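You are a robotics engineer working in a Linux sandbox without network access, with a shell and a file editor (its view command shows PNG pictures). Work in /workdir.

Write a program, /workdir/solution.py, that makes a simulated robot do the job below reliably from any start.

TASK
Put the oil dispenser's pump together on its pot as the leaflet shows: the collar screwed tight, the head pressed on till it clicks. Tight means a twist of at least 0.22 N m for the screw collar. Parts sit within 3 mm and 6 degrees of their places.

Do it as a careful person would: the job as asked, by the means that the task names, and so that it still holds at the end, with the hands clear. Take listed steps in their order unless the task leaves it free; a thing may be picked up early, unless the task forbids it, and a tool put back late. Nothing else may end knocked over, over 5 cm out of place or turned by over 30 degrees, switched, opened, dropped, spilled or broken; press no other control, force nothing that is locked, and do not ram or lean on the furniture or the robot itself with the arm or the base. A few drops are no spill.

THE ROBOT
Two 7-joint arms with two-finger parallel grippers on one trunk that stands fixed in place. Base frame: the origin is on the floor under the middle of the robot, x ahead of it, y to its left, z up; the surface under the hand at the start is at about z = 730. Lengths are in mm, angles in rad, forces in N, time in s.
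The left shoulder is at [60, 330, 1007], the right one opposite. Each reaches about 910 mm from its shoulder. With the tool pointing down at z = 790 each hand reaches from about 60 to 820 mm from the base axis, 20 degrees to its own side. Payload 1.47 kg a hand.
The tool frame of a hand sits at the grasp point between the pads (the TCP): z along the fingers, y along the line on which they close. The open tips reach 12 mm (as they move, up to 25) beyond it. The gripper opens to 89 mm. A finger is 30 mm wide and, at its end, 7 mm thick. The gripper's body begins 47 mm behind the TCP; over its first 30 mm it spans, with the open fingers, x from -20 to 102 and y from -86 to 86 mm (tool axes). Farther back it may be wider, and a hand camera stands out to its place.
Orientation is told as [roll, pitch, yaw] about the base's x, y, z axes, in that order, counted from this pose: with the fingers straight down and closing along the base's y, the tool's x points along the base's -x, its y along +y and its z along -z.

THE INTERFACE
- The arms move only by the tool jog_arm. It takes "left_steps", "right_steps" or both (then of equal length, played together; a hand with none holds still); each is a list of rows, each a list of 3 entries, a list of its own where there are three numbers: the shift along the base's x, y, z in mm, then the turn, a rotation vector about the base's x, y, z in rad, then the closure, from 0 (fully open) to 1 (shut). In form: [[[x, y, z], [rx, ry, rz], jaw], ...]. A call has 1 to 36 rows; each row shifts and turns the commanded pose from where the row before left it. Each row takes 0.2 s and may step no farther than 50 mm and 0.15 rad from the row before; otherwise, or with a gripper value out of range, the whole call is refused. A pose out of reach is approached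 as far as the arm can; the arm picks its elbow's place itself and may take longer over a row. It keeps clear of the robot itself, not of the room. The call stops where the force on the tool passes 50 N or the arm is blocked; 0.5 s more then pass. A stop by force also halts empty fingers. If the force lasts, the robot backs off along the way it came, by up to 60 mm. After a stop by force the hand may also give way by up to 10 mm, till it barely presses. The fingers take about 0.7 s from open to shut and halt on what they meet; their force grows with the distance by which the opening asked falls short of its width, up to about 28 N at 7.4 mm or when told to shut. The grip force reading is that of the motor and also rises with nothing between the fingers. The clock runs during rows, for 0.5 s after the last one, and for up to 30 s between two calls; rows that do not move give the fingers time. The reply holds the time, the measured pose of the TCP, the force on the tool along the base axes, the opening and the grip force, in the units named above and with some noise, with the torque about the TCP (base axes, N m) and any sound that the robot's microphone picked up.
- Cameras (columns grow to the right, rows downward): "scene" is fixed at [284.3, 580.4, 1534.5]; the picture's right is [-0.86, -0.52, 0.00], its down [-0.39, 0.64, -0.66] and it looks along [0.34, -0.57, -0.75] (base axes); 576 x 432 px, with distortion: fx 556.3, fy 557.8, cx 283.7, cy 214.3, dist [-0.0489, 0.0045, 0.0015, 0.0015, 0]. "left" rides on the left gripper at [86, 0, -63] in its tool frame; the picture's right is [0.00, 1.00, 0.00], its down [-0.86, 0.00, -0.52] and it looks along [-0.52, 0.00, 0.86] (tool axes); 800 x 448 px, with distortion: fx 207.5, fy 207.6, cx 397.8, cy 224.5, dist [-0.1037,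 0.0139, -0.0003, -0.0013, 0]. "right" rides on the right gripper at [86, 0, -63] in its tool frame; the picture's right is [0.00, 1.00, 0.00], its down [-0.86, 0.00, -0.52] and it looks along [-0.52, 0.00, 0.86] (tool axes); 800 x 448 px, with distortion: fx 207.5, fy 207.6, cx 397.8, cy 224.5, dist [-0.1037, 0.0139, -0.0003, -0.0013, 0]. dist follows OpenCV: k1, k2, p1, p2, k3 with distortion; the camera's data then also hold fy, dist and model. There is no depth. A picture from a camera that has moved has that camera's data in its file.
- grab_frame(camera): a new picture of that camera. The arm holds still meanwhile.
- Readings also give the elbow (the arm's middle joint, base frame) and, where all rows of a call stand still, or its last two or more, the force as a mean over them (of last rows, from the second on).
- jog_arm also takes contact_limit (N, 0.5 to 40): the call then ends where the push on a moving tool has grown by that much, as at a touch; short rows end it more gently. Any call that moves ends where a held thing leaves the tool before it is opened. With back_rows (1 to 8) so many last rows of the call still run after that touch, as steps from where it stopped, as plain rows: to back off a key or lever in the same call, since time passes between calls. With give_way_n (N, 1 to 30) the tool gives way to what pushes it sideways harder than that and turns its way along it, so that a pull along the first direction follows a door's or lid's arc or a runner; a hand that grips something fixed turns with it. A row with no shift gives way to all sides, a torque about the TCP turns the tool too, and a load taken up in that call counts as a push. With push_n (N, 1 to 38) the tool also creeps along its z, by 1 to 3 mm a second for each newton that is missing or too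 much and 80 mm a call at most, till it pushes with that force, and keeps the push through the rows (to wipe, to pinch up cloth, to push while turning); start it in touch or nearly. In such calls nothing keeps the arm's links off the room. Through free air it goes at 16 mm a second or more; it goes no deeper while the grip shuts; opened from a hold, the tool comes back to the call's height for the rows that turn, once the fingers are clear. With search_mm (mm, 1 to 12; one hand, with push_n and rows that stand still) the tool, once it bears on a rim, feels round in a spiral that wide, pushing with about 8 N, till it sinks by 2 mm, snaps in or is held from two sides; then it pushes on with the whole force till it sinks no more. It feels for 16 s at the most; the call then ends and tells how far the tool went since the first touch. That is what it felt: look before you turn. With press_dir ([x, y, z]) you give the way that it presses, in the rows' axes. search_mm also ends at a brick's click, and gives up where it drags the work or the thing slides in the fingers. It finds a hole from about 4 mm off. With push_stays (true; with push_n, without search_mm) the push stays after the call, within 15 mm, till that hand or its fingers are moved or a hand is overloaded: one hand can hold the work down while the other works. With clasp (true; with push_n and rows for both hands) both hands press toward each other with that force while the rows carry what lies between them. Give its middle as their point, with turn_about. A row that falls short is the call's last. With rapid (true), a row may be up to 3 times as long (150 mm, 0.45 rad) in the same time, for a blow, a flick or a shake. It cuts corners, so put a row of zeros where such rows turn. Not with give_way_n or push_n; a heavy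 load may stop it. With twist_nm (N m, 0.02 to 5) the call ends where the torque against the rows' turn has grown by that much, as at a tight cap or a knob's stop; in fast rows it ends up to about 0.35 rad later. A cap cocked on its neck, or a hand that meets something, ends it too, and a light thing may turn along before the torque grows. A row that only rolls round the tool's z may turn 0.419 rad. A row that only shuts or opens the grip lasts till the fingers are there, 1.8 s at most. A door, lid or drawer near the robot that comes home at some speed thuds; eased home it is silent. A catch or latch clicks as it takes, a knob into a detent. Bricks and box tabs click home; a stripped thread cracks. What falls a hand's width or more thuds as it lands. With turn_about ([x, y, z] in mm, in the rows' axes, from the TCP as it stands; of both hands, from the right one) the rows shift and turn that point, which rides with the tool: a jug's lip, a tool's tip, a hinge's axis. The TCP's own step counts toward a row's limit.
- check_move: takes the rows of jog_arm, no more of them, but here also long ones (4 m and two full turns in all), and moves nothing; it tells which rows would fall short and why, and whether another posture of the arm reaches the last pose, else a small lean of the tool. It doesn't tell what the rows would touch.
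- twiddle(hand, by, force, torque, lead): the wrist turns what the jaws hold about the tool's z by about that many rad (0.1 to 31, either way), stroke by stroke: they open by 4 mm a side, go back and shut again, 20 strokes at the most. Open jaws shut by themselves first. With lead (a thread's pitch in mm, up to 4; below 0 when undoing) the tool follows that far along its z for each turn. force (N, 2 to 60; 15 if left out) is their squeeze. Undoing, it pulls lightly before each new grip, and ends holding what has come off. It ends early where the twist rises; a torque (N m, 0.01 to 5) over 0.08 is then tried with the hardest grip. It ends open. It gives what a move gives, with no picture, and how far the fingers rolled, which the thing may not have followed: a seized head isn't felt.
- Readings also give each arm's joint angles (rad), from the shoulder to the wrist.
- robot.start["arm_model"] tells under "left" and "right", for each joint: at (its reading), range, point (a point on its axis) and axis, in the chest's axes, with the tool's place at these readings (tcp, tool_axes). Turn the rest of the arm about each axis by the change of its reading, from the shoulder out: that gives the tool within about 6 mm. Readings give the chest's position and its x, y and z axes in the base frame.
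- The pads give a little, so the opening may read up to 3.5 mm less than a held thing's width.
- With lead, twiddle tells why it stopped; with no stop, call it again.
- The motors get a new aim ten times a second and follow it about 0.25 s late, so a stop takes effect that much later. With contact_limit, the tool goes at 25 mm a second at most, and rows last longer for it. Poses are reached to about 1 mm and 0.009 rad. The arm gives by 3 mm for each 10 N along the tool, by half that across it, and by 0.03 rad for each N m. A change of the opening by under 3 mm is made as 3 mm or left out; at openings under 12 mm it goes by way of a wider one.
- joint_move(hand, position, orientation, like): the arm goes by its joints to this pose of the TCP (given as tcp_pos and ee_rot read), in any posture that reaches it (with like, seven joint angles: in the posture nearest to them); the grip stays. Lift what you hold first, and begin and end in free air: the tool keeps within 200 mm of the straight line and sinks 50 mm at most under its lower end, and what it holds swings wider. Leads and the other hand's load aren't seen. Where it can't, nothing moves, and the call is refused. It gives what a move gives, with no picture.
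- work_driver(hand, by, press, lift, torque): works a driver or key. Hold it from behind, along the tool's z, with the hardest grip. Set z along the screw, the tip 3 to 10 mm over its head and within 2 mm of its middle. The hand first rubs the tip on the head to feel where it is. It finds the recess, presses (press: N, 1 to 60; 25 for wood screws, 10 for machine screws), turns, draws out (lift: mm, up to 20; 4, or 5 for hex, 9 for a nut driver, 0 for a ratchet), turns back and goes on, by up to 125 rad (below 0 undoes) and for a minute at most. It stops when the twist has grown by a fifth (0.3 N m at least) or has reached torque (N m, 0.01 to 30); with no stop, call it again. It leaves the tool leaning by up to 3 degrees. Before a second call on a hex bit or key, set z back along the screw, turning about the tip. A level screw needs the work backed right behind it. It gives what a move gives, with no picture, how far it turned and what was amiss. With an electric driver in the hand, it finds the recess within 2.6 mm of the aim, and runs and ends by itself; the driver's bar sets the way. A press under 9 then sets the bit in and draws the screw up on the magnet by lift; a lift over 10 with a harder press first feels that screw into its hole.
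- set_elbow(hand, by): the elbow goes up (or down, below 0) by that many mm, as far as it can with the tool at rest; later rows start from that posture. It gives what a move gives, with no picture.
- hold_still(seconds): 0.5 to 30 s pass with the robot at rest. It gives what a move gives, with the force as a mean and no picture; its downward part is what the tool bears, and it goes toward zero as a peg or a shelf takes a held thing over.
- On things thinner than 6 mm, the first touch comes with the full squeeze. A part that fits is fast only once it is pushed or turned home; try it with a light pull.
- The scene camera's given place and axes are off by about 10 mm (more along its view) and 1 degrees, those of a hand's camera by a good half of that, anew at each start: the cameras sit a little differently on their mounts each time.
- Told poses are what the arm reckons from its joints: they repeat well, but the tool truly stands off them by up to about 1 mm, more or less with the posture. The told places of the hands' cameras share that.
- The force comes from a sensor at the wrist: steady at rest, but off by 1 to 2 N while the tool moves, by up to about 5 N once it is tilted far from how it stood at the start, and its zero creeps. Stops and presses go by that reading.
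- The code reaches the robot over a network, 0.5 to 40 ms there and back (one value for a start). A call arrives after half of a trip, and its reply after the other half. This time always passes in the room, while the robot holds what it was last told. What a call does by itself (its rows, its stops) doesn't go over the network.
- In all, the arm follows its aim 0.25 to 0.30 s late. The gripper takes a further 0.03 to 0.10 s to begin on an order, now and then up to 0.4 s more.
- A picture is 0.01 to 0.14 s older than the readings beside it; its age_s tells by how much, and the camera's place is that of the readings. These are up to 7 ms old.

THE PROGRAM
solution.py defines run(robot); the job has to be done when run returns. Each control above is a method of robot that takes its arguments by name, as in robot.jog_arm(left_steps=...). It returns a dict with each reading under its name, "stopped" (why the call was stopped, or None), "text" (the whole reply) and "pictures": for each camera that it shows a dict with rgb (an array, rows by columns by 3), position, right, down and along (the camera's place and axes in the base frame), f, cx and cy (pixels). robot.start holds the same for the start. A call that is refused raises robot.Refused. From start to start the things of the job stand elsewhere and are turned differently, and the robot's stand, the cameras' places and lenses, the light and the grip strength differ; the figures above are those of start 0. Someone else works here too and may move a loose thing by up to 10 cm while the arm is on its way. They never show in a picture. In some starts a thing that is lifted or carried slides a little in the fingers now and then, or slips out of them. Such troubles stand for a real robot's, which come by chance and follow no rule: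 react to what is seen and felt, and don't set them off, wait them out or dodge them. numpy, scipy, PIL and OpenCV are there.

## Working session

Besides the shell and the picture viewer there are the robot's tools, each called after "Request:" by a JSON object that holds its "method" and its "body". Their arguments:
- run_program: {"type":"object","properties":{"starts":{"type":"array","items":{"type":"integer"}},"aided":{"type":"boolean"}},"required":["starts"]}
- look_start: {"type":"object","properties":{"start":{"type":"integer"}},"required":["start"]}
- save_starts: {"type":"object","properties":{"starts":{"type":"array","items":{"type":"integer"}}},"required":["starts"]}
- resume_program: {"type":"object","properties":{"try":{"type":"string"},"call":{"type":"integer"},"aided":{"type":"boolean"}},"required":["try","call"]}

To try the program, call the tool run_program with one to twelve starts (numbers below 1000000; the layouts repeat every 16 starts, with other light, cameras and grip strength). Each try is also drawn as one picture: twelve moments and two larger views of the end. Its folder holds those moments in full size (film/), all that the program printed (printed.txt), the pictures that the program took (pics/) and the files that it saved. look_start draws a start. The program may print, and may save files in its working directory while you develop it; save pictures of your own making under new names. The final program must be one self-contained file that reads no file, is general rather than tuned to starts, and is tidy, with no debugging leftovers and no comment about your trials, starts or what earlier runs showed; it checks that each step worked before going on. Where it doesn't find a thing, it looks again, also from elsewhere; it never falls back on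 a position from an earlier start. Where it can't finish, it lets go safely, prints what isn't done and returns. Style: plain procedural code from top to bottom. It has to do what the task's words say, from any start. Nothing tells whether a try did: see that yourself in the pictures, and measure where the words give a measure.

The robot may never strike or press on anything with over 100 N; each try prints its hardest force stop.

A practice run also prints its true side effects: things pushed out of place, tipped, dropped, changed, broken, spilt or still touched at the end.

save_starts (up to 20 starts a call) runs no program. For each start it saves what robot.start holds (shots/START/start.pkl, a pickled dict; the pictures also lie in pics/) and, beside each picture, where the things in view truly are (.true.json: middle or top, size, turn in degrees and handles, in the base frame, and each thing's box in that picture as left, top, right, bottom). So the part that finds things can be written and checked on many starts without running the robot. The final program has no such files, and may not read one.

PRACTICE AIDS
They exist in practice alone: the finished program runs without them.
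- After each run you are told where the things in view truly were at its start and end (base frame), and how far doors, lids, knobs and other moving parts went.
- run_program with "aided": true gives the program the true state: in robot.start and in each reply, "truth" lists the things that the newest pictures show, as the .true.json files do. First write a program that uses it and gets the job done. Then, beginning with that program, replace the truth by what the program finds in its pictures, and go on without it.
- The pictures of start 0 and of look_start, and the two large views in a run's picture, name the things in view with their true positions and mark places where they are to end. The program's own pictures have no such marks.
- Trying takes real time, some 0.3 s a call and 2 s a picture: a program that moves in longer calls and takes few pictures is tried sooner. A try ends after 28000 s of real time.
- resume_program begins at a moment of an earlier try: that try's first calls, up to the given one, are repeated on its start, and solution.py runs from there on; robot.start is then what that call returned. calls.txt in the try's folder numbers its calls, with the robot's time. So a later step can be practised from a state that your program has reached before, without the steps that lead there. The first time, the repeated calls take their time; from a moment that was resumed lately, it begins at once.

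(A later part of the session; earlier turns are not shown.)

View /workdir/pics/scenes0.png

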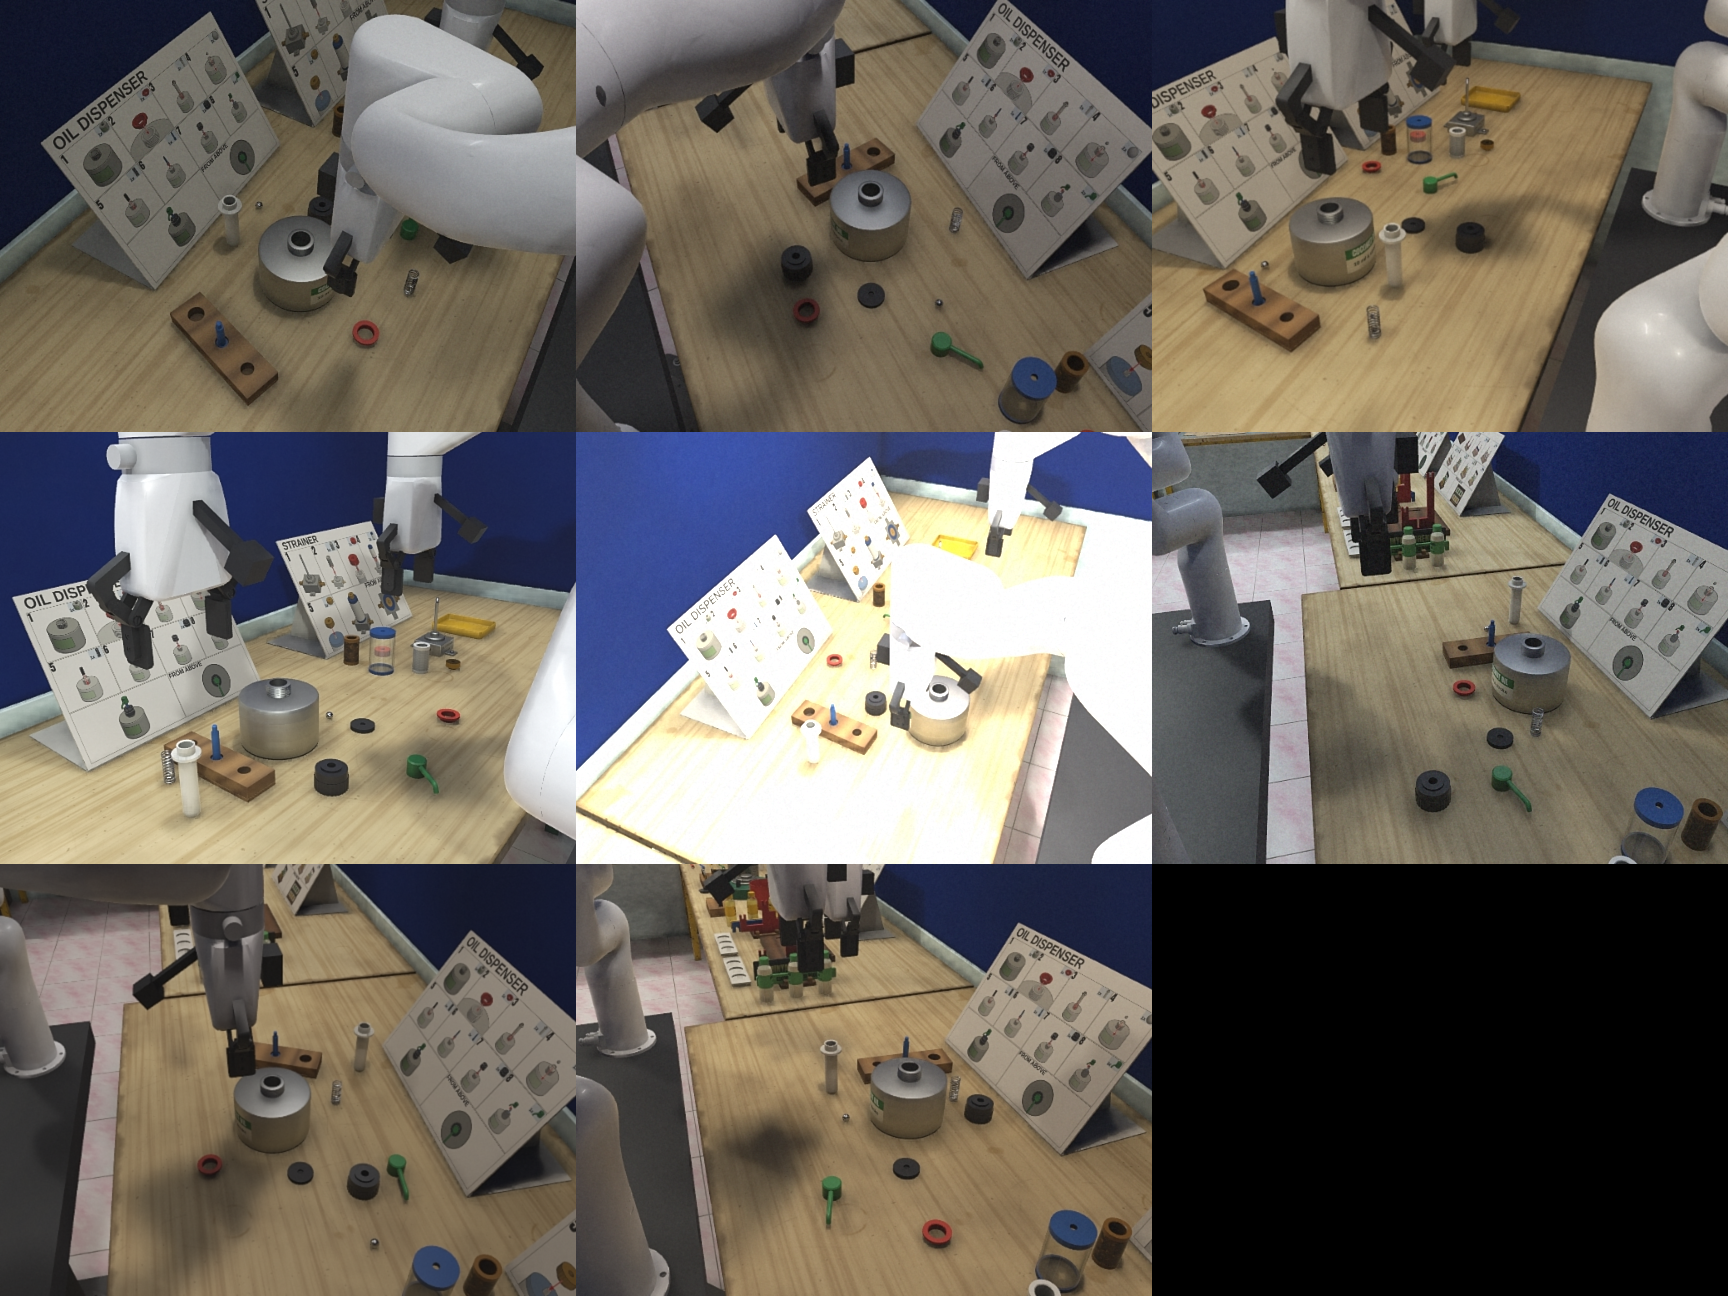

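View /workdir/pics/scenes1.png

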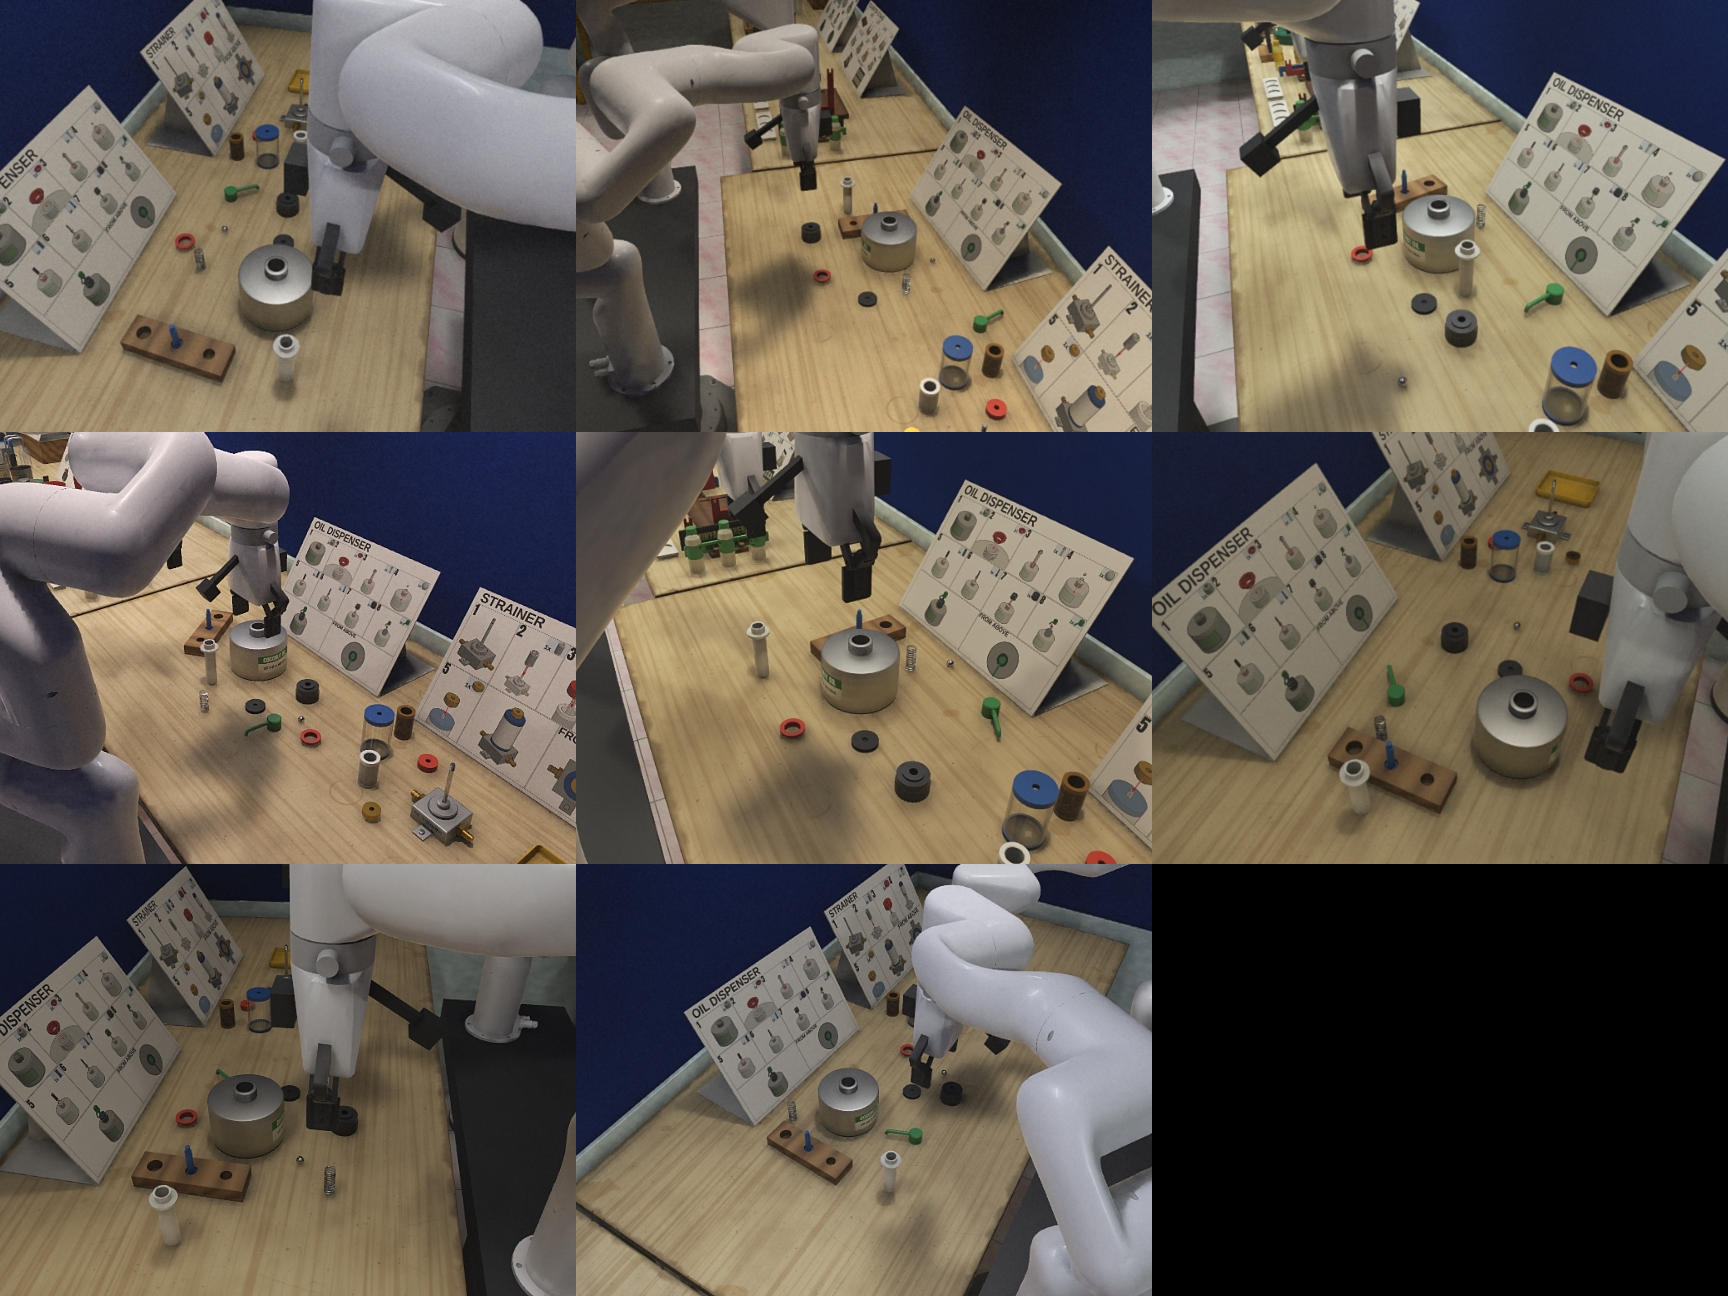

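```bash
cd /workdir; cat > solution.py <<'E'
import numpy as np, pickle
from scipy.spatial.transform import Rotation as Rot
from PIL import Image
R0=np.diag([-1.,1,-1])
def run(robot):
    st={'r':robot.start}
    def pose(h):
        r=st['r']; return np.array(r[h+'_tcp_pos']), Rot.from_euler('xyz',r[h+'_ee_rot'])
    def go(h,p,e,jaw=0):
        p0,R=pose(h); d=np.array(p)-p0; rv=(Rot.from_euler('xyz',e)*R.inv()).as_rotvec()
        n=int(max(1,np.ceil(np.linalg.norm(d)/40),np.ceil(np.linalg.norm(rv)/0.14)))
        r=robot.jog_arm(**{h+'_steps':[[list(d/n),list(rv/n),jaw]]*n})
        st['r']=r; print(r['text'], list(r['pictures'].keys()), list(r.keys()))
    def snap(h,name):
        r=robot.grab_frame(camera=h); Image.fromarray(r['pictures'][h]['rgb']).save(name+'.png'); print(r['text'])
    print([a for a in dir(robot)])
    go('right',[450,-350,1050],[0,0,0])
    go('left',[640,40,1000],[0,-0.1,0])
    snap('left','a')
    for i,(y,z,x) in enumerate([(110,1000,760),(0,1000,760),(-110,1000,760),(-110,930,720),(0,930,720),(110,930,720)]):
        go('left',[x,y,z],[0,-0.1,0])
        snap('left','b%d'%i)
E
```

```text
(no output)
```

Request:
{"method": "run_program", "body": {"starts": [11]}}

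```text
start 11: the program ran to its end; ended at 12 s after 15 calls; force stops 0; side effects: none; picture: runs/003_start11/film.png
truly, at the start (base frame, mm): dispenser pot middle [597.0, 100.0, 784.0], turned 2.0 degrees; neck seal middle [525.0, -181.0, 736.0], turned 40.0 degrees; pump barrel middle [468.0, 102.0, 785.0], turned -127.0 degrees; valve ball middle [546.0, -125.0, 737.0], turned -72.0 degrees; pump spring middle [404.0, 27.0, 755.0], turned 22.0 degrees; pump plunger middle [571.0, 284.0, 773.0], turned -53.0 degrees; screw collar middle [609.0, -68.0, 748.0], turned 88.0 degrees; pump head middle [463.0, -103.0, 743.0], turned -95.0 degrees; ball rest middle [496.0, -30.0, 734.0], turned 90.0 degrees; strainer cover middle [606.0, -280.0, 777.0], turned 90.0 degrees; drying block middle [571.0, 284.0, 743.0], turned -53.0 degrees; new mesh middle [536.0, -330.0, 761.0], turned 90.0 degrees; clogged mesh middle [686.0, -280.0, 761.0], turned 90.0 degrees; thumb nut middle [486.0, -390.0, 738.0], turned 90.0 degrees; mesh retainer middle [656.0, -370.0, 737.0], turned 90.0 degrees; leaflet middle [830.0, 44.0, 863.0], turned -91.0 degrees
truly, at the end (base frame, mm): dispenser pot middle [597.0, 100.0, 784.0], turned 2.0 degrees; neck seal middle [525.0, -181.0, 736.0], turned 40.0 degrees; pump barrel middle [468.0, 102.0, 785.0], turned -127.0 degrees; valve ball middle [546.0, -125.0, 737.0], turned -72.0 degrees; pump spring middle [404.0, 27.0, 755.0], turned 22.0 degrees; pump plunger middle [571.0, 284.0, 773.0], turned -53.0 degrees; screw collar middle [609.0, -68.0, 748.0], turned 88.0 degrees; pump head middle [463.0, -103.0, 743.0], turned -95.0 degrees; leaflet middle [830.0, 44.0, 863.0], turned -91.0 degrees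; drying block middle [571.0, 284.0, 743.0], turned -53.0 degrees; new mesh middle [536.0, -330.0, 761.0], turned 90.0 degrees; strainer cover middle [606.0, -280.0, 777.0], turned 90.0 degrees; thumb nut middle [486.0, -390.0, 738.0], turned 90.0 degrees; ball rest middle [496.0, -30.0, 734.0], turned 90.0 degrees; mesh retainer middle [656.0, -370.0, 737.0], turned 90.0 degrees; clogged mesh middle [686.0, -280.0, 761.0], turned 90.0 degrees
_rot: [-0.002, -0.11, 0.0]
left_contact_force: [0.0, 0.0, 0.0]
left_ft_torque: [-0.01, 0.01, 0.0]
left_opening: 88.8
left_finger_force: 0.0
left_joint angles: [0.515, 1.101, -0.532, 0.377, 0.442, 1.602, -2.82]
left_elbow: [319.0, 215.1, 1099.1]
left hand out of reach, approached as far as the arm can: row 1 (row 1: the arm is stretched; short by 10.0 mm and 0.0 rad)
right_tcp_pos: [450.0, -349.6, 1050.0]
right_ee_rot: [0.0, 0.0, 0.0]
right_contact_force: [0.3, -0.4, -0.1]
right_ft_torque: [0.06, 0.04, 0.0]
right_opening: 88.8
right_finger_force: 0.2
right_joint angles: [0.464, -0.337, -0.436, 2.107, -0.145, 1.344, -3.06]
right_elbow: [23.0, -372.9, 1299.0]
left joints allow a turn about the tool's z of: [0.349, -5.934]
chest position: [0.1, -0.2, 1006.9]
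chest axes: [[1.0, 0.0, 0.0], [0.0, 1.0, 0.0001], [0.0, -0.0001, 1.0]] [] ['stopped', 'text', 't', 'left_tcp_pos', 'left_ee_rot', 'left_contact_force', 'left_ft_torque', 'left_opening', 'left_finger_force', 'left_joint angles', 'left_elbow', 'left hand out of reach, approached as far as the arm can', 'right_tcp_pos', 'right_ee_rot', 'right_contact_force', 'right_ft_torque', 'right_opening', 'right_finger_force', 'right_joint angles', 'right_elbow', "left joints allow a turn about the tool's z of", 'chest position', 'chest axes', 'pictures']
taken
t: 11.8
left_tcp_pos: [719.2, 109.9, 928.4]
left_ee_rot: [-0.002, -0.102, 0.0]
left_contact_force: [-0.2, -0.4, 0.0]
left_ft_torque: [0.05, -0.03, 0.01]
left_opening: 88.8
left_finger_force: 0.0
left_joint angles: [0.613, 0.845, -0.522, 1.025, 0.377, 1.26, -2.978]
left_elbow: [278.9, 208.1, 1167.8]
right_tcp_pos: [450.0, -349.7, 1050.0]
right_ee_rot: [0.0, 0.0, 0.0]
right_contact_force: [0.3, -0.2, 0.0]
right_ft_torque: [0.04, 0.05, 0.01]
right_opening: 88.8
right_finger_force: 0.0
right_joint angles: [0.464, -0.337, -0.436, 2.107, -0.145, 1.344, -3.06]
right_elbow: [23.0, -372.9, 1299.0]
left joints allow a turn about the tool's z of: [0.175, -6.283]
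chest position: [0.1, -0.1, 1006.9]
chest axes: [[1.0, 0.0, 0.0], [0.0, 1.0, 0.0], [0.0, 0.0, 1.0]] [] ['stopped', 'text', 't', 'left_tcp_pos', 'left_ee_rot', 'left_contact_force', 'left_ft_torque', 'left_opening', 'left_finger_force', 'left_joint angles', 'left_elbow', 'right_tcp_pos', 'right_ee_rot', 'right_contact_force', 'right_ft_torque', 'right_opening', 'right_finger_force', 'right_joint angles', 'right_elbow', "left joints allow a turn about the tool's z of", 'chest position', 'chest axes', 'pictures']
taken
```

```bash
cd /workdir; ls -R runs/003_start11; head -c 3000 runs/003_start11/printed.txt; cat runs/003_start11/calls.txt; cat runs/003_start11/pics/*.json | head -c 1500
```

```text
runs/003_start11:
a.png
b0.png
b1.png
b2.png
b3.png
b4.png
b5.png
calls.txt
film
film.png
pics
printed.txt
solution.py

runs/003_start11/film:
00_0s.png
01_0s.png
02_5s.png
03_5s.png
04_5s.png
05_5s.png
06_12s.png
07_12s.png
08_12s.png
09_12s.png
10_12s.png
11_12s.png

runs/003_start11/pics:
000_left.json
000_left.png
000_right.json
000_right.png
000_scene.json
000_scene.png
003_left.json
003_left.png
006_left.json
006_left.png
008_left.json
008_left.png
010_left.json
010_left.png
012_left.json
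012_left.png
014_left.json
014_left.png
017_left.json
017_left.png
['Refused', '__class__', '__copy__', '__deepcopy__', '__delattr__', '__dict__', '__dir__', '__doc__', '__eq__', '__firstlineno__', '__format__', '__ge__', '__getattr__', '__getattribute__', '__getstate__', '__gt__', '__hash__', '__init__', '__init_subclass__', '__le__', '__lt__', '__module__', '__ne__', '__new__', '__reduce__', '__reduce_ex__', '__repr__', '__setattr__', '__sizeof__', '__static_attributes__', '__str__', '__subclasshook__', '__weakref__', '_answer', '_n', 'start']
t: 2.0
left_tcp_pos: [422.0, 189.7, 1027.9]
left_ee_rot: [0.005, 0.0, 0.0]
left_contact_force: [0.3, 0.4, 0.2]
left_ft_torque: [-0.05, 0.04, 0.0]
left_opening: 88.8
left_finger_force: 0.0
left_joint angles: [1.21, -0.417, -0.705, 2.166, -0.281, 1.312, -2.52]
left_elbow: [63.0, 419.0, 1290.9]
right_tcp_pos: [449.9, -348.6, 1050.5]
right_ee_rot: [0.002, -0.002, 0.002]
right_contact_force: [0.3, 0.1, 0.1]
right_ft_torque: [0.0, 0.05, 0.0]
right_opening: 88.8
right_finger_force: 0.0
right_joint angles: [0.466, -0.339, -0.438, 2.108, -0.143, 1.344, -3.061]
right_elbow: [23.0, -374.0, 1299.0]
right joints allow a turn about the tool's z of: [6.283, 0.0]
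chest position: [0.1, 0.1, 1006.9]
chest axes: [[1.0, 0.0, 0.0], [0.0, 1.0, -0.0002], [0.0, 0.0002, 1.0]] [] ['stopped', 'text', 't', 'left_tcp_pos', 'left_ee_rot', 'left_contact_force', 'left_ft_torque', 'left_opening', 'left_finger_force', 'left_joint angles', 'left_elbow', 'right_tcp_pos', 'right_ee_rot', 'right_contact_force', 'right_ft_torque', 'right_opening', 'right_finger_force', 'right_joint angles', 'right_elbow', "right joints allow a turn about the tool's z of", 'chest position', 'chest axes', 'pictures']
t: 3.9
left_tcp_pos: [640.2, 40.7, 1001.6]
left_ee_rot: [0.001, -0.099, -0.002]
left_contact_force: [-0.1, 0.2, 0.8]
left_ft_torque: [-0.01, -0.03, -0.01]
left_opening: 88.8
left_finger_force: 0.1
left_joint angles: [0.939, 0.67, -0.744, 1.18, 0.41, 1.351, -2.883]
left_elbow: [214.0, 180.0, 1212.9]
right_tcp_pos: [449.5, -349.7, 1050.4]
right_ee_rot: [0.0, -0.002, 0.0]
right_contact_force: [0.0, 0.2, 0.4]
right_ft_torque: [-0.02, 0.0, 0.0]
right_opening: 88.8
right_finger_force: 0.0
right_joint angles: [0.463, -0.339, -0.436, 2.108, -0.145, 1.344, -3.06]
right_elbow: [23.0, -372.9, 1299.0]
left joints allow a turn about the tool's z of: [0.175, -6.109]
chest position: [-0.0, 0.0, 1006.9]
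chest axes: [[1.0, 0.0, 0.0001], [0.0, 1.0, -0.0001], [-0.0001, 0.0001, 1.0]] [] ['stopped', 'text', 't', 'left_tcp_pos', 'left_ee_rot', 'left_contact_force', 'left_ft_torque', 'left_opening', 'left_finger_force', 'left_joint angles', 'left_elbow', 'right_tcp_pos', 'right_ee_rot', 'right_contact_force', 'right_ft_torque', 'right_opening', 'right_finger_force', 'right_joint angles', 'right_elbow', "left joints allow a turn about the tool's z of", 'chest position', 'chest axes', 'pictures']
taken
t: 5.3
left_tcp_pos: [722.3, 85.6, 1000.3]
left_ee_rot: [-0.002, -0.106, 0.002]
left_contact_force: [-0.3, -0.7, 0.8]
left_ft_torque: [0.051 2.0 s jog_arm
2 3.9 s jog_arm
3 4.0 s grab_frame
4 5.3 s jog_arm
5 5.4 s grab_frame
6 6.5 s jog_arm
7 6.5 s grab_frame
8 7.5 s jog_arm
9 7.5 s grab_frame
10 8.6 s jog_arm
11 8.7 s grab_frame
12 9.6 s jog_arm
13 9.6 s grab_frame
14 11.8 s jog_arm
15 11.8 s grab_frame
{"position": [334.7, 188.7, 1090.7], "right": [0.0009, 1.0, 0.006], "down": [0.8556, -0.0039, 0.5176], "along": [0.5176, 0.0047, -0.8556], "f": 207.5, "cx": 397.8, "cy": 224.5, "fy": 207.6, "dist": [-0.1037, 0.0139, -0.0003, -0.0013, 0], "model": "radial", "age_s": 0.047}{"position": [364.1, -105.9, 1063.1], "right": [0.0006, 1.0, 0.0012], "down": [0.8561, -0.0011, 0.5169], "along": [0.5169, 0.0008, -0.8561], "f": 207.5, "cx": 397.8, "cy": 224.5, "fy": 207.6, "dist": [-0.1037, 0.0139, -0.0003, -0.0013, 0], "model": "radial", "age_s": 0.049}{"position": [-37.1, -829.2, 1495.1], "right": [0.8025, -0.5967, 0.0], "down": [-0.3177, -0.4273, -0.8464], "along": [0.5051, 0.6793, -0.5325], "f": 556.3, "cx": 283.7, "cy": 214.3, "fy": 557.8, "dist": [-0.0489, 0.0045, 0.0015, 0.0015, 0], "model": "radial", "age_s": 0.093}{"position": [547.5, 40.5, 1055.1], "right": [0.0018, 1.0, 0.0014], "down":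 [0.8009, -0.0023, 0.5988], "along": [0.5988, 0.0001, -0.8009], "f": 207.5, "cx": 397.8, "cy": 224.5, "fy": 207.6, "dist": [-0.1037, 0.0139, -0.0003, -0.0013, 0], "model": "radial", "age_s": 0.023}{"position": [629.2, 85.7, 1053.3], "right": [-0.0017, 1.0, -0.0003], "down": [0.7976, 0.0015, 0.6031], "along": [0.6031, 0.0007, -0.7976], "f": 207.5, "cx": 397.8, "cy": 224.5, "fy": 207.6, "dist": [-0.1037, 0.0139, -0.0003, -0.0013, 0], "model": "radial", "age_s": 0.026}{"position": [629.3, 86.3, 1051.9], "right": [-0.0041, 1.0, 0.0006], "down": [0.7983, 0.0029, 0.6022], "along": [0.6022, 0.003, -0.798
```

View /workdir/runs/003_start11/film.png

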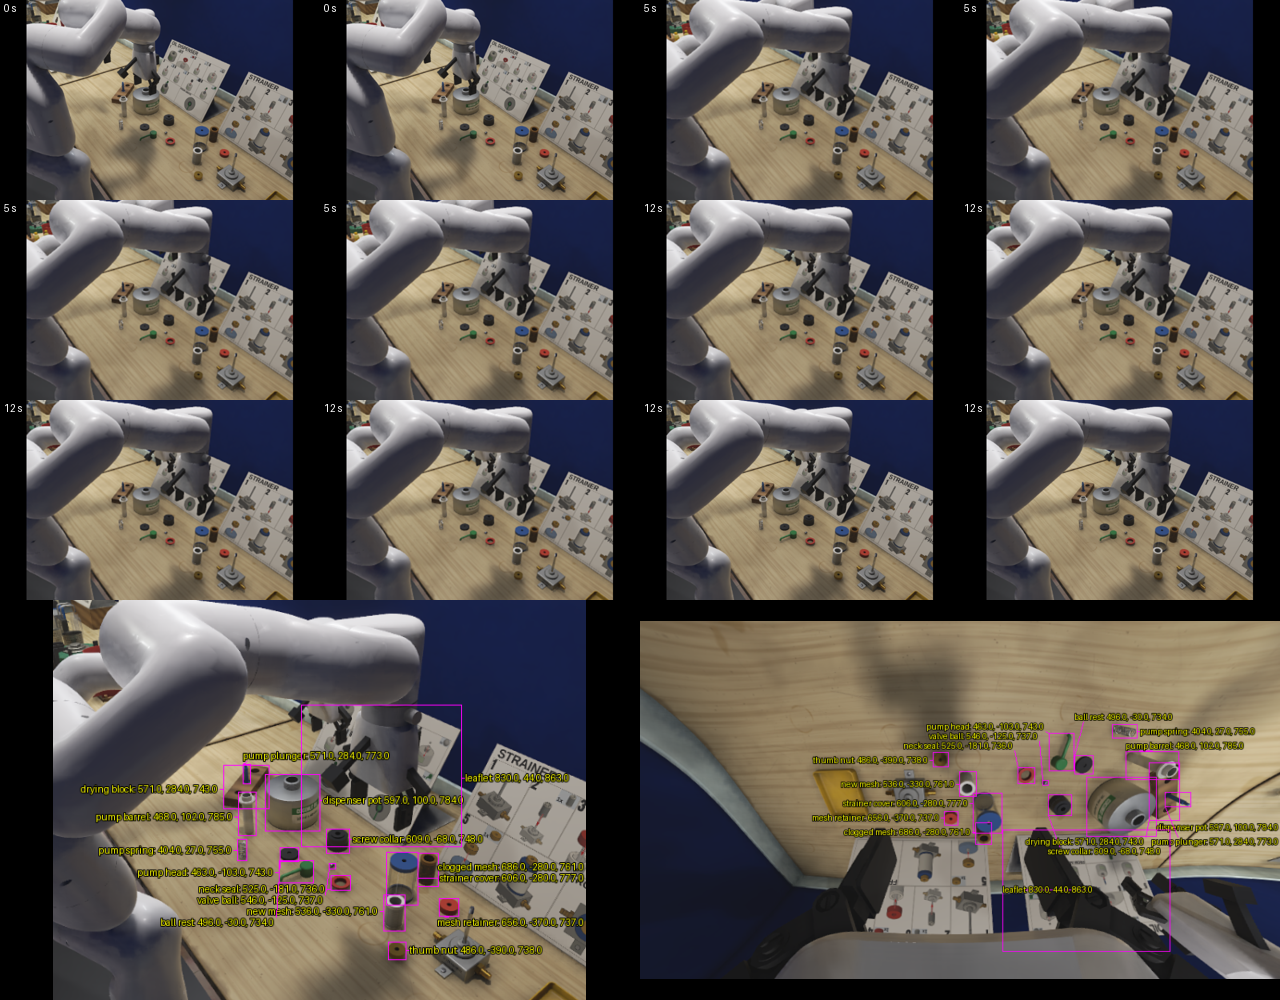

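```bash
cd /workdir; python3 -c "
from PIL import Image
im=Image.new('RGB',(1600,448*4))
for i,n in enumerate(['a','b0','b1','b2','b3','b4','b5']):
    im.paste(Image.open(f'runs/003_start11/{n}.png').rotate(180),((i%2)*800,(i//2)*448))
im.save('pics/leaf.png')"
```

```text
(no output)
```

View /workdir/pics/leaf.png

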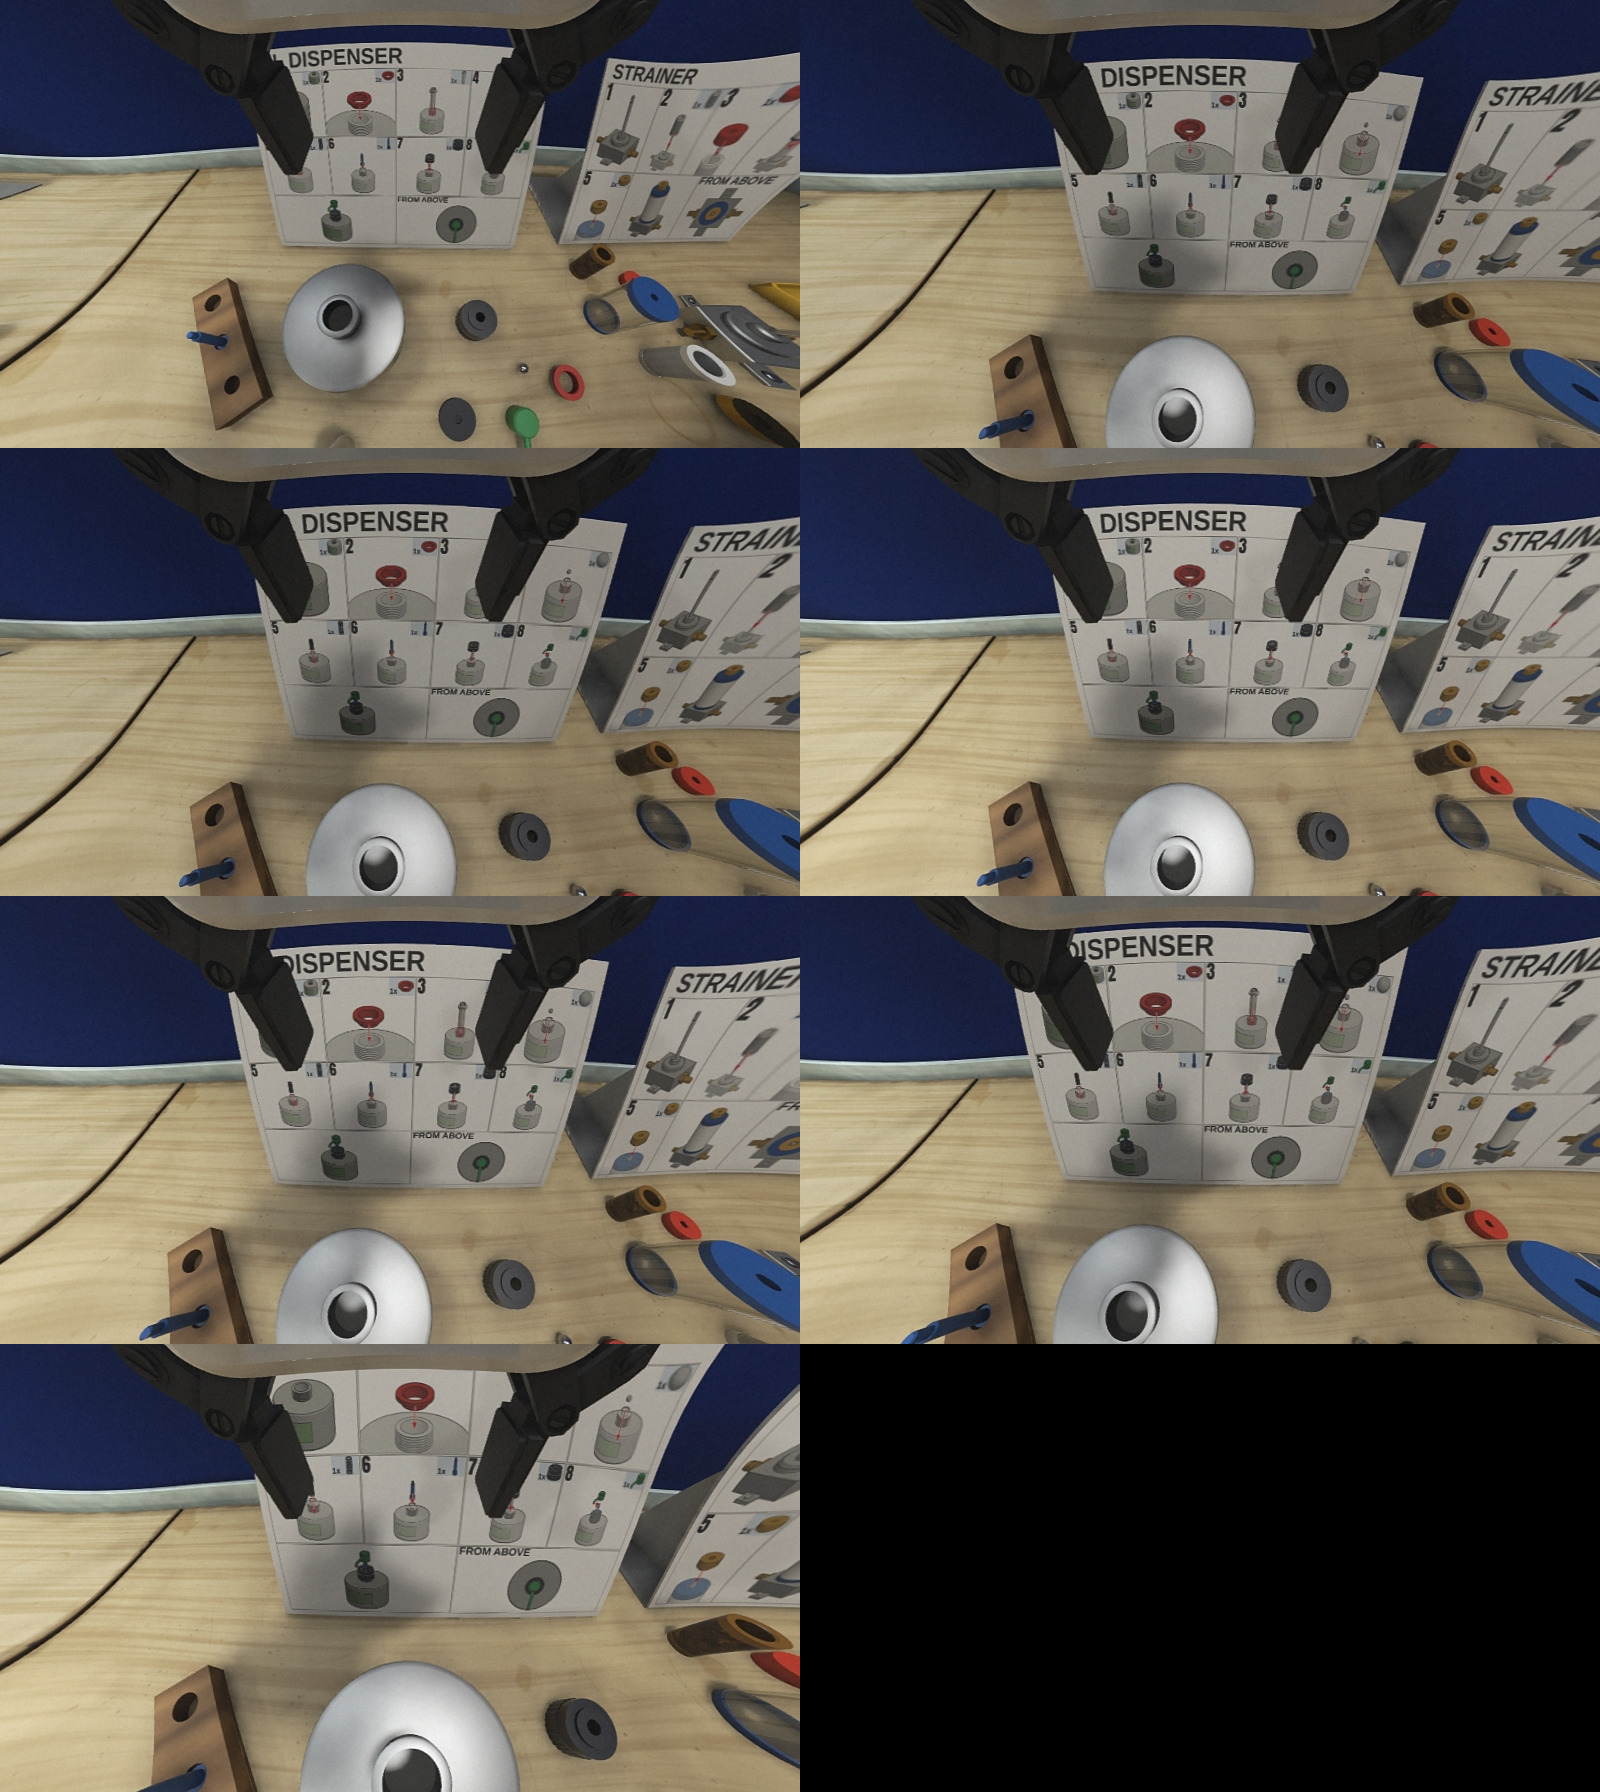

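```bash
cd /workdir; cat > dev.py <<'E'
import numpy as np, pickle, json
from scipy.spatial.transform import Rotation as Rot
from PIL import Image
R0=np.diag([-1.,1,-1])
S={}
def init(robot):
    S['robot']=robot; S['r']=robot.start; S['T']={}; S['jaw']={'left':0,'right':0}; upd(robot.start)
def upd(r):
    if 'left_tcp_pos' in r: S['r']=r
    for t in r.get('truth',[]) if not isinstance(r.get('truth'),dict) else r['truth'].get('things',[]):
        S['T'][t['name']]=t
    return r
def brief(h,tag=''):
    r=S['r']
    extra=[l for l in r['text'].split('\n') if not l.startswith(('left_','right_','chest','t:','left joints','right joints','taken','truth'))]
    print(tag,'t',r['t'],h,r[h+'_tcp_pos'],r[h+'_ee_rot'],'F',r[h+'_contact_force'],'T',r[h+'_ft_torque'],'op',r[h+'_opening'],r[h+'_finger_force'],'q7',r[h+'_joint angles'][6],r['stopped'] or '',extra or '')
def pose(h):
    r=S['r']; return np.array(r[h+'_tcp_pos']), Rot.from_euler('xyz',r[h+'_ee_rot'])
def rows(h,rw,tag='',**k):
    r=S['robot'].jog_arm(**{h+'_steps':rw},**k); upd(r); brief(h,tag); return r
def go(h,p,e,jaw=None,step=40,tag='go',rest=1,**k):
    if jaw is None: jaw=S['jaw'][h]
    S['jaw'][h]=jaw
    p0,R=pose(h); d=np.array(p,float)-p0
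    Rt=e if isinstance(e,Rot) else Rot.from_euler('xyz',e)
    rv=(Rt*R.inv()).as_rotvec()
    n=int(max(1,np.ceil(np.linalg.norm(d)/step),np.ceil(np.linalg.norm(rv)/0.14)))
    n=min(n,36-rest)
    return rows(h,[[list(d/n),list(rv/n),jaw]]*n+[[[0,0,0],[0,0,0],jaw]]*rest,tag,**k)
def rel(h,d,rv=(0,0,0),jaw=None,n=1,tag='rel',rest=0,**k):
    if jaw is None: jaw=S['jaw'][h]
    S['jaw'][h]=jaw
    return rows(h,[[list(np.array(d,float)/n),list(np.array(rv,float)/n),jaw]]*n+[[[0,0,0],[0,0,0],jaw]]*rest,tag,**k)
def snap(h,name):
    r=S['robot'].grab_frame(camera=h); upd(r); p=r['pictures'][h]
    Image.fromarray(p['rgb']).save(name+'.png')
    pickle.dump({'pic':p,'r':{k:v for k,v in r.items() if k!='pictures'},'T':S['T']},open(name+'.pkl','wb'))
    return p
def view(h,target,dist,yaw,pitch,name):
    R=Rot.from_euler('z',yaw)*Rot.from_euler('y',pitch)
    M=R.as_matrix()@R0
    cam=np.array(target,float)-dist*(M@np.array([-0.52,0,0.854]))
    go(h,cam-M@np.array([86,0,-63.]),R,tag=name)
    return snap(h,name)
E
cat > solution.py <<'E'
import sys; sys.path.insert(0,'/workdir')
from dev import *
def run(robot):
    init(robot)
    print(robot.start.get('truth'))
    go('right',[450,-400,1050],[0,0,0],rest=0)
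    rel('right',[0,0,0]); rel('right',[0,0,0]); rel('right',[0.5,0,0]); rel('right',[0.5,0,0]);rel('right',[0.5,0,0]);rel('right',[0,0,0])
    go('left',[560,40,1000],[0,-0.3,0])
    k=0
    for z,p,ys in [(935,-0.55,(190,90,-10,-110)),(860,-0.45,(-110,-10,90,190)),(785,-0.1,(150,-60))]:
        for y in ys:
            view('left',[734+(z-730)*0.506,y,z],135 if z>800 else 150,0,p,'L%d'%k); k+=1
    go('left',[560,40,1000],[0,0,0])
E
```

```text
(no output)
```

Request:
{"method": "run_program", "body": {"starts": [11], "aided": true}}

```text
start 11: the program ran to its end; ended at 28 s after 29 calls; force stops 0; side effects: none; picture: runs/004_start11/film.png
truly, at the start (base frame, mm): dispenser pot middle [597.0, 100.0, 784.0], turned 2.0 degrees; neck seal middle [525.0, -181.0, 736.0], turned 40.0 degrees; pump barrel middle [468.0, 102.0, 785.0], turned -127.0 degrees; valve ball middle [546.0, -125.0, 737.0], turned -72.0 degrees; pump spring middle [404.0, 27.0, 755.0], turned 22.0 degrees; pump plunger middle [571.0, 284.0, 773.0], turned -53.0 degrees; screw collar middle [609.0, -68.0, 748.0], turned 88.0 degrees; pump head middle [463.0, -103.0, 743.0], turned -95.0 degrees; ball rest middle [496.0, -30.0, 734.0], turned 90.0 degrees; strainer cover middle [606.0, -280.0, 777.0], turned 90.0 degrees; drying block middle [571.0, 284.0, 743.0], turned -53.0 degrees; new mesh middle [536.0, -330.0, 761.0], turned 90.0 degrees; clogged mesh middle [686.0, -280.0, 761.0], turned 90.0 degrees; thumb nut middle [486.0, -390.0, 738.0], turned 90.0 degrees; mesh retainer middle [656.0, -370.0, 737.0], turned 90.0 degrees; leaflet middle [830.0, 44.0, 863.0], turned -91.0 degrees
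truly, at the end (base frame, mm): dispenser pot middle [597.0, 100.0, 784.0], turned 2.0 degrees; neck seal middle [525.0, -181.0, 736.0], turned 40.0 degrees; pump barrel middle [468.0, 102.0, 785.0], turned -127.0 degrees; valve ball middle [546.0, -125.0, 737.0], turned -72.0 degrees; pump spring middle [404.0, 27.0, 755.0], turned 22.0 degrees; pump plunger middle [571.0, 284.0, 773.0], turned -53.0 degrees; screw collar middle [609.0, -68.0, 748.0], turned 88.0 degrees; pump head middle [463.0, -103.0, 743.0], turned -95.0 degrees; ball rest middle [496.0, -30.0, 734.0], turned 90.0 degrees; new mesh middle [536.0, -330.0, 761.0], turned 90.0 degrees; thumb nut middle [486.0, -390.0, 738.0], turned 90.0 degrees; leaflet middle [830.0, 44.0, 863.0], turned -91.0 degrees; strainer cover middle [606.0, -280.0, 777.0], turned 90.0 degrees; drying block middle [571.0, 284.0, 743.0], turned -53.0 degrees; mesh retainer middle [656.0, -370.0, 737.0], turned 90.0 degrees; clogged mesh middle [686.0, -280.0, 761.0], turned 90.0 degrees
88.8 0.0 q7 -3.06  
rel t 4.5 right [450.5, -399.8, 1049.7] [0.0, 0.0, 0.0] F [0.1, 0.2, -0.1] T [-0.02, 0.02, 0.0] op 88.8 0.0 q7 -3.06  
rel t 5.2 right [452.1, -399.7, 1049.7] [0.0, 0.0, 0.0] F [-0.1, 0.3, 0.1] T [-0.04, -0.01, 0.0] op 88.8 0.1 q7 -3.063  
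rel t 6.0 right [452.0, -399.7, 1049.7] [0.0, 0.0, 0.0] F [-0.1, 0.3, 0.0] T [-0.05, -0.01, 0.0] op 88.8 0.0 q7 -3.063  
rel t 6.7 right [452.0, -399.6, 1049.7] [0.0, 0.0, 0.0] F [-0.1, 0.4, 0.0] T [-0.06, -0.01, 0.0] op 88.8 0.0 q7 -3.063  
go t 8.7 left [560.0, 39.3, 999.8] [0.002, -0.298, 0.002] F [0.0, -0.6, -0.2] T [0.07, -0.02, 0.03] op 88.8 0.1 q7 -2.576  
L0 t 11.2 left [824.0, 190.2, 987.8] [0.0, -0.55, -0.003] F [-0.3, -1.1, -0.1] T [0.1, -0.05, 0.09] op 88.8 0.0 q7 -3.021  
L1 t 12.9 left [823.3, 89.8, 988.0] [0.002, -0.55, -0.003] F [-0.2, -0.8, -0.5] T [0.06, -0.08, 0.07] op 88.8 0.0 q7 -2.831  
L2 t 14.9 left [822.4, 39.2, 988.7] [0.001, -0.552, -0.004] F [-0.2, -1.1, -0.2] T [0.1, -0.04, 0.09] op 88.8 0.0 q7 -2.735  ['left hand out of reach, approached as far as the arm can: row 2 (row 2: the arm is stretched; short by 16.0 mm and 0.0 rad)']
L3 t 16.7 left [821.1, 37.8, 987.1] [0.002, -0.55, -0.004] F [0.0, -0.9, -0.1] T [0.07, 0.0, 0.07] op 88.8 0.0 q7 -2.731  ['left hand out of reach, approached as far as the arm can: row 1 (row 1: the arm is stretched; short by 36.0 mm and 0.0 rad)']
L4 t 17.7 left [818.8, 29.5, 981.9] [-0.005, -0.544, 0.002] F [-0.2, -0.9, 0.0] T [0.13, -0.01, 0.11] op 88.8 0.1 q7 -2.716  ['left hand out of reach, approached as far as the arm can: row 1 (row 1: the arm is stretched; short by 23.0 mm and 0.017 rad)']
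L5 t 19.4 left [790.5, -10.2, 914.3] [0.0, -0.45, 0.002] F [0.1, -0.8, 0.3] T [0.11, 0.02, 0.08] op 88.8 0.0 q7 -2.635  
L6 t 21.2 left [791.5, 89.9, 913.5] [0.0, -0.449, 0.002] F [-0.3, -0.7, -0.2] T [0.07, -0.05, 0.05] op 88.8 0.0 q7 -2.768  
L7 t 22.8 left [791.7, 190.1, 914.6] [0.0, -0.45, -0.005] F [-0.1, -0.7, 0.1] T [0.06, -0.02, 0.04] op 88.8 0.1 q7 -2.951  
L8 t 24.4 left [762.8, 149.3, 850.2] [0.004, -0.105, -0.001] F [-0.2, -0.3, 0.0] T [0.04, -0.04, 0.02] op 88.8 0.0 q7 -2.913  
L9 t 25.6 left [761.8, 86.0, 851.3] [0.005, -0.105, 0.0] F [0.3, 0.0, 0.6] T [-0.03, 0.03, 0.02] op 88.8 0.0 q7 -2.803  ['left hand out of reach, approached as far as the arm can: row 2 (row 2: the arm is stretched; short by 6.0 mm and 0.0 rad)']
go t 28.2 left [559.3, 39.7, 998.3] [-0.004, 0.005, 0.002] F [0.0, 0.1, -0.1] T [0.01, 0.01, 0.01] op 88.8 0.0 q7 -2.637
```

```bash
cd /workdir; head -c 2500 runs/004_start11/printed.txt | cut -c1-600; grep -n "right \[" runs/004_start11/printed.txt | cut -c1-120; python3 -c "
from PIL import Image
im=Image.new('RGB',(1600,448*3))
for i,n in enumerate(['L1','L2','L5','L6','L8','L9']):
    im.paste(Image.open(f'runs/004_start11/{n}.png').rotate(180),((i%2)*800,(i//2)*448))
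im.save('pics/leaf.png')"
```

```text
[{'name': 'dispenser pot', 'centre': [597.0, 100.0, 784.0], 'size': [136.0, 136.0, 108.0], 'yaw': 2.0, 'tilt': 0, 'foot_top_z': [730.0, 838.0]}, {'name': 'neck seal', 'centre': [525.0, -181.0, 736.0], 'size': [42.0, 42.0, 12.0], 'yaw': 40.0, 'tilt': 0, 'foot_top_z': [730.0, 742.0]}, {'name': 'pump barrel', 'centre': [468.0, 102.0, 785.0], 'size': [40.0, 40.0, 111.0], 'yaw': -127.0, 'tilt': 0, 'foot_top_z': [730.0, 841.0]}, {'name': 'valve ball', 'centre': [546.0, -125.0, 737.0], 'size': [14.0, 14.0, 14.0], 'yaw': -72.0, 'tilt': 0, 'foot_top_z': [730.0, 744.0]}, {'name': 'pump spring', 'centre'
go t 2.2 right [450.8, -398.8, 1050.0] [0.002, 0.0, 0.002] F [0.2, 0.4, 0.1] T [-0.04, 0.03, 0.0] op 88.8 0.0 q7 -3.061  
rel t 2.9 right [450.5, -399.9, 1049.7] [0.0, 0.0, 0.0] F [0.1, 0.2, 0.0] T [-0.03, 0.02, 0.0] op 88.8 0.0 q7 -3.06  
rel t
2:go t 2.2 right [450.8, -398.8, 1050.0] [0.002, 0.0, 0.002] F [0.2, 0.4, 0.1] T [-0.04, 0.03, 0.0] op 88.8 0.0 q7 -3.06
3:rel t 2.9 right [450.5, -399.9, 1049.7] [0.0, 0.0, 0.0] F [0.1, 0.2, 0.0] T [-0.03, 0.02, 0.0] op 88.8 0.0 q7 -3.06  
4:rel t 3.7 right [450.5, -399.8, 1049.7] [0.0, 0.0, 0.0] F [0.1, 0.2, -0.1] T [-0.03, 0.02, 0.0] op 88.8 0.0 q7 -3.06  
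5:rel t 4.5 right [450.5, -399.8, 1049.7] [0.0, 0.0, 0.0] F [0.1, 0.2, -0.1] T [-0.02, 0.02, 0.0] op 88.8 0.0 q7 -3.06  
6:rel t 5.2 right [452.1, -399.7, 1049.7] [0.0, 0.0, 0.0] F [-0.1, 0.3, 0.1] T [-0.04, -0.01, 0.0] op 88.8 0.1 q7 -3.063
7:rel t 6.0 right [452.0, -399.7, 1049.7] [0.0, 0.0, 0.0] F [-0.1, 0.3, 0.0] T [-0.05, -0.01, 0.0] op 88.8 0.0 q7 -3.063
8:rel t 6.7 right [452.0, -399.6, 1049.7] [0.0, 0.0, 0.0] F [-0.1, 0.4, 0.0] T [-0.06, -0.01, 0.0] op 88.8 0.0 q7 -3.063
```

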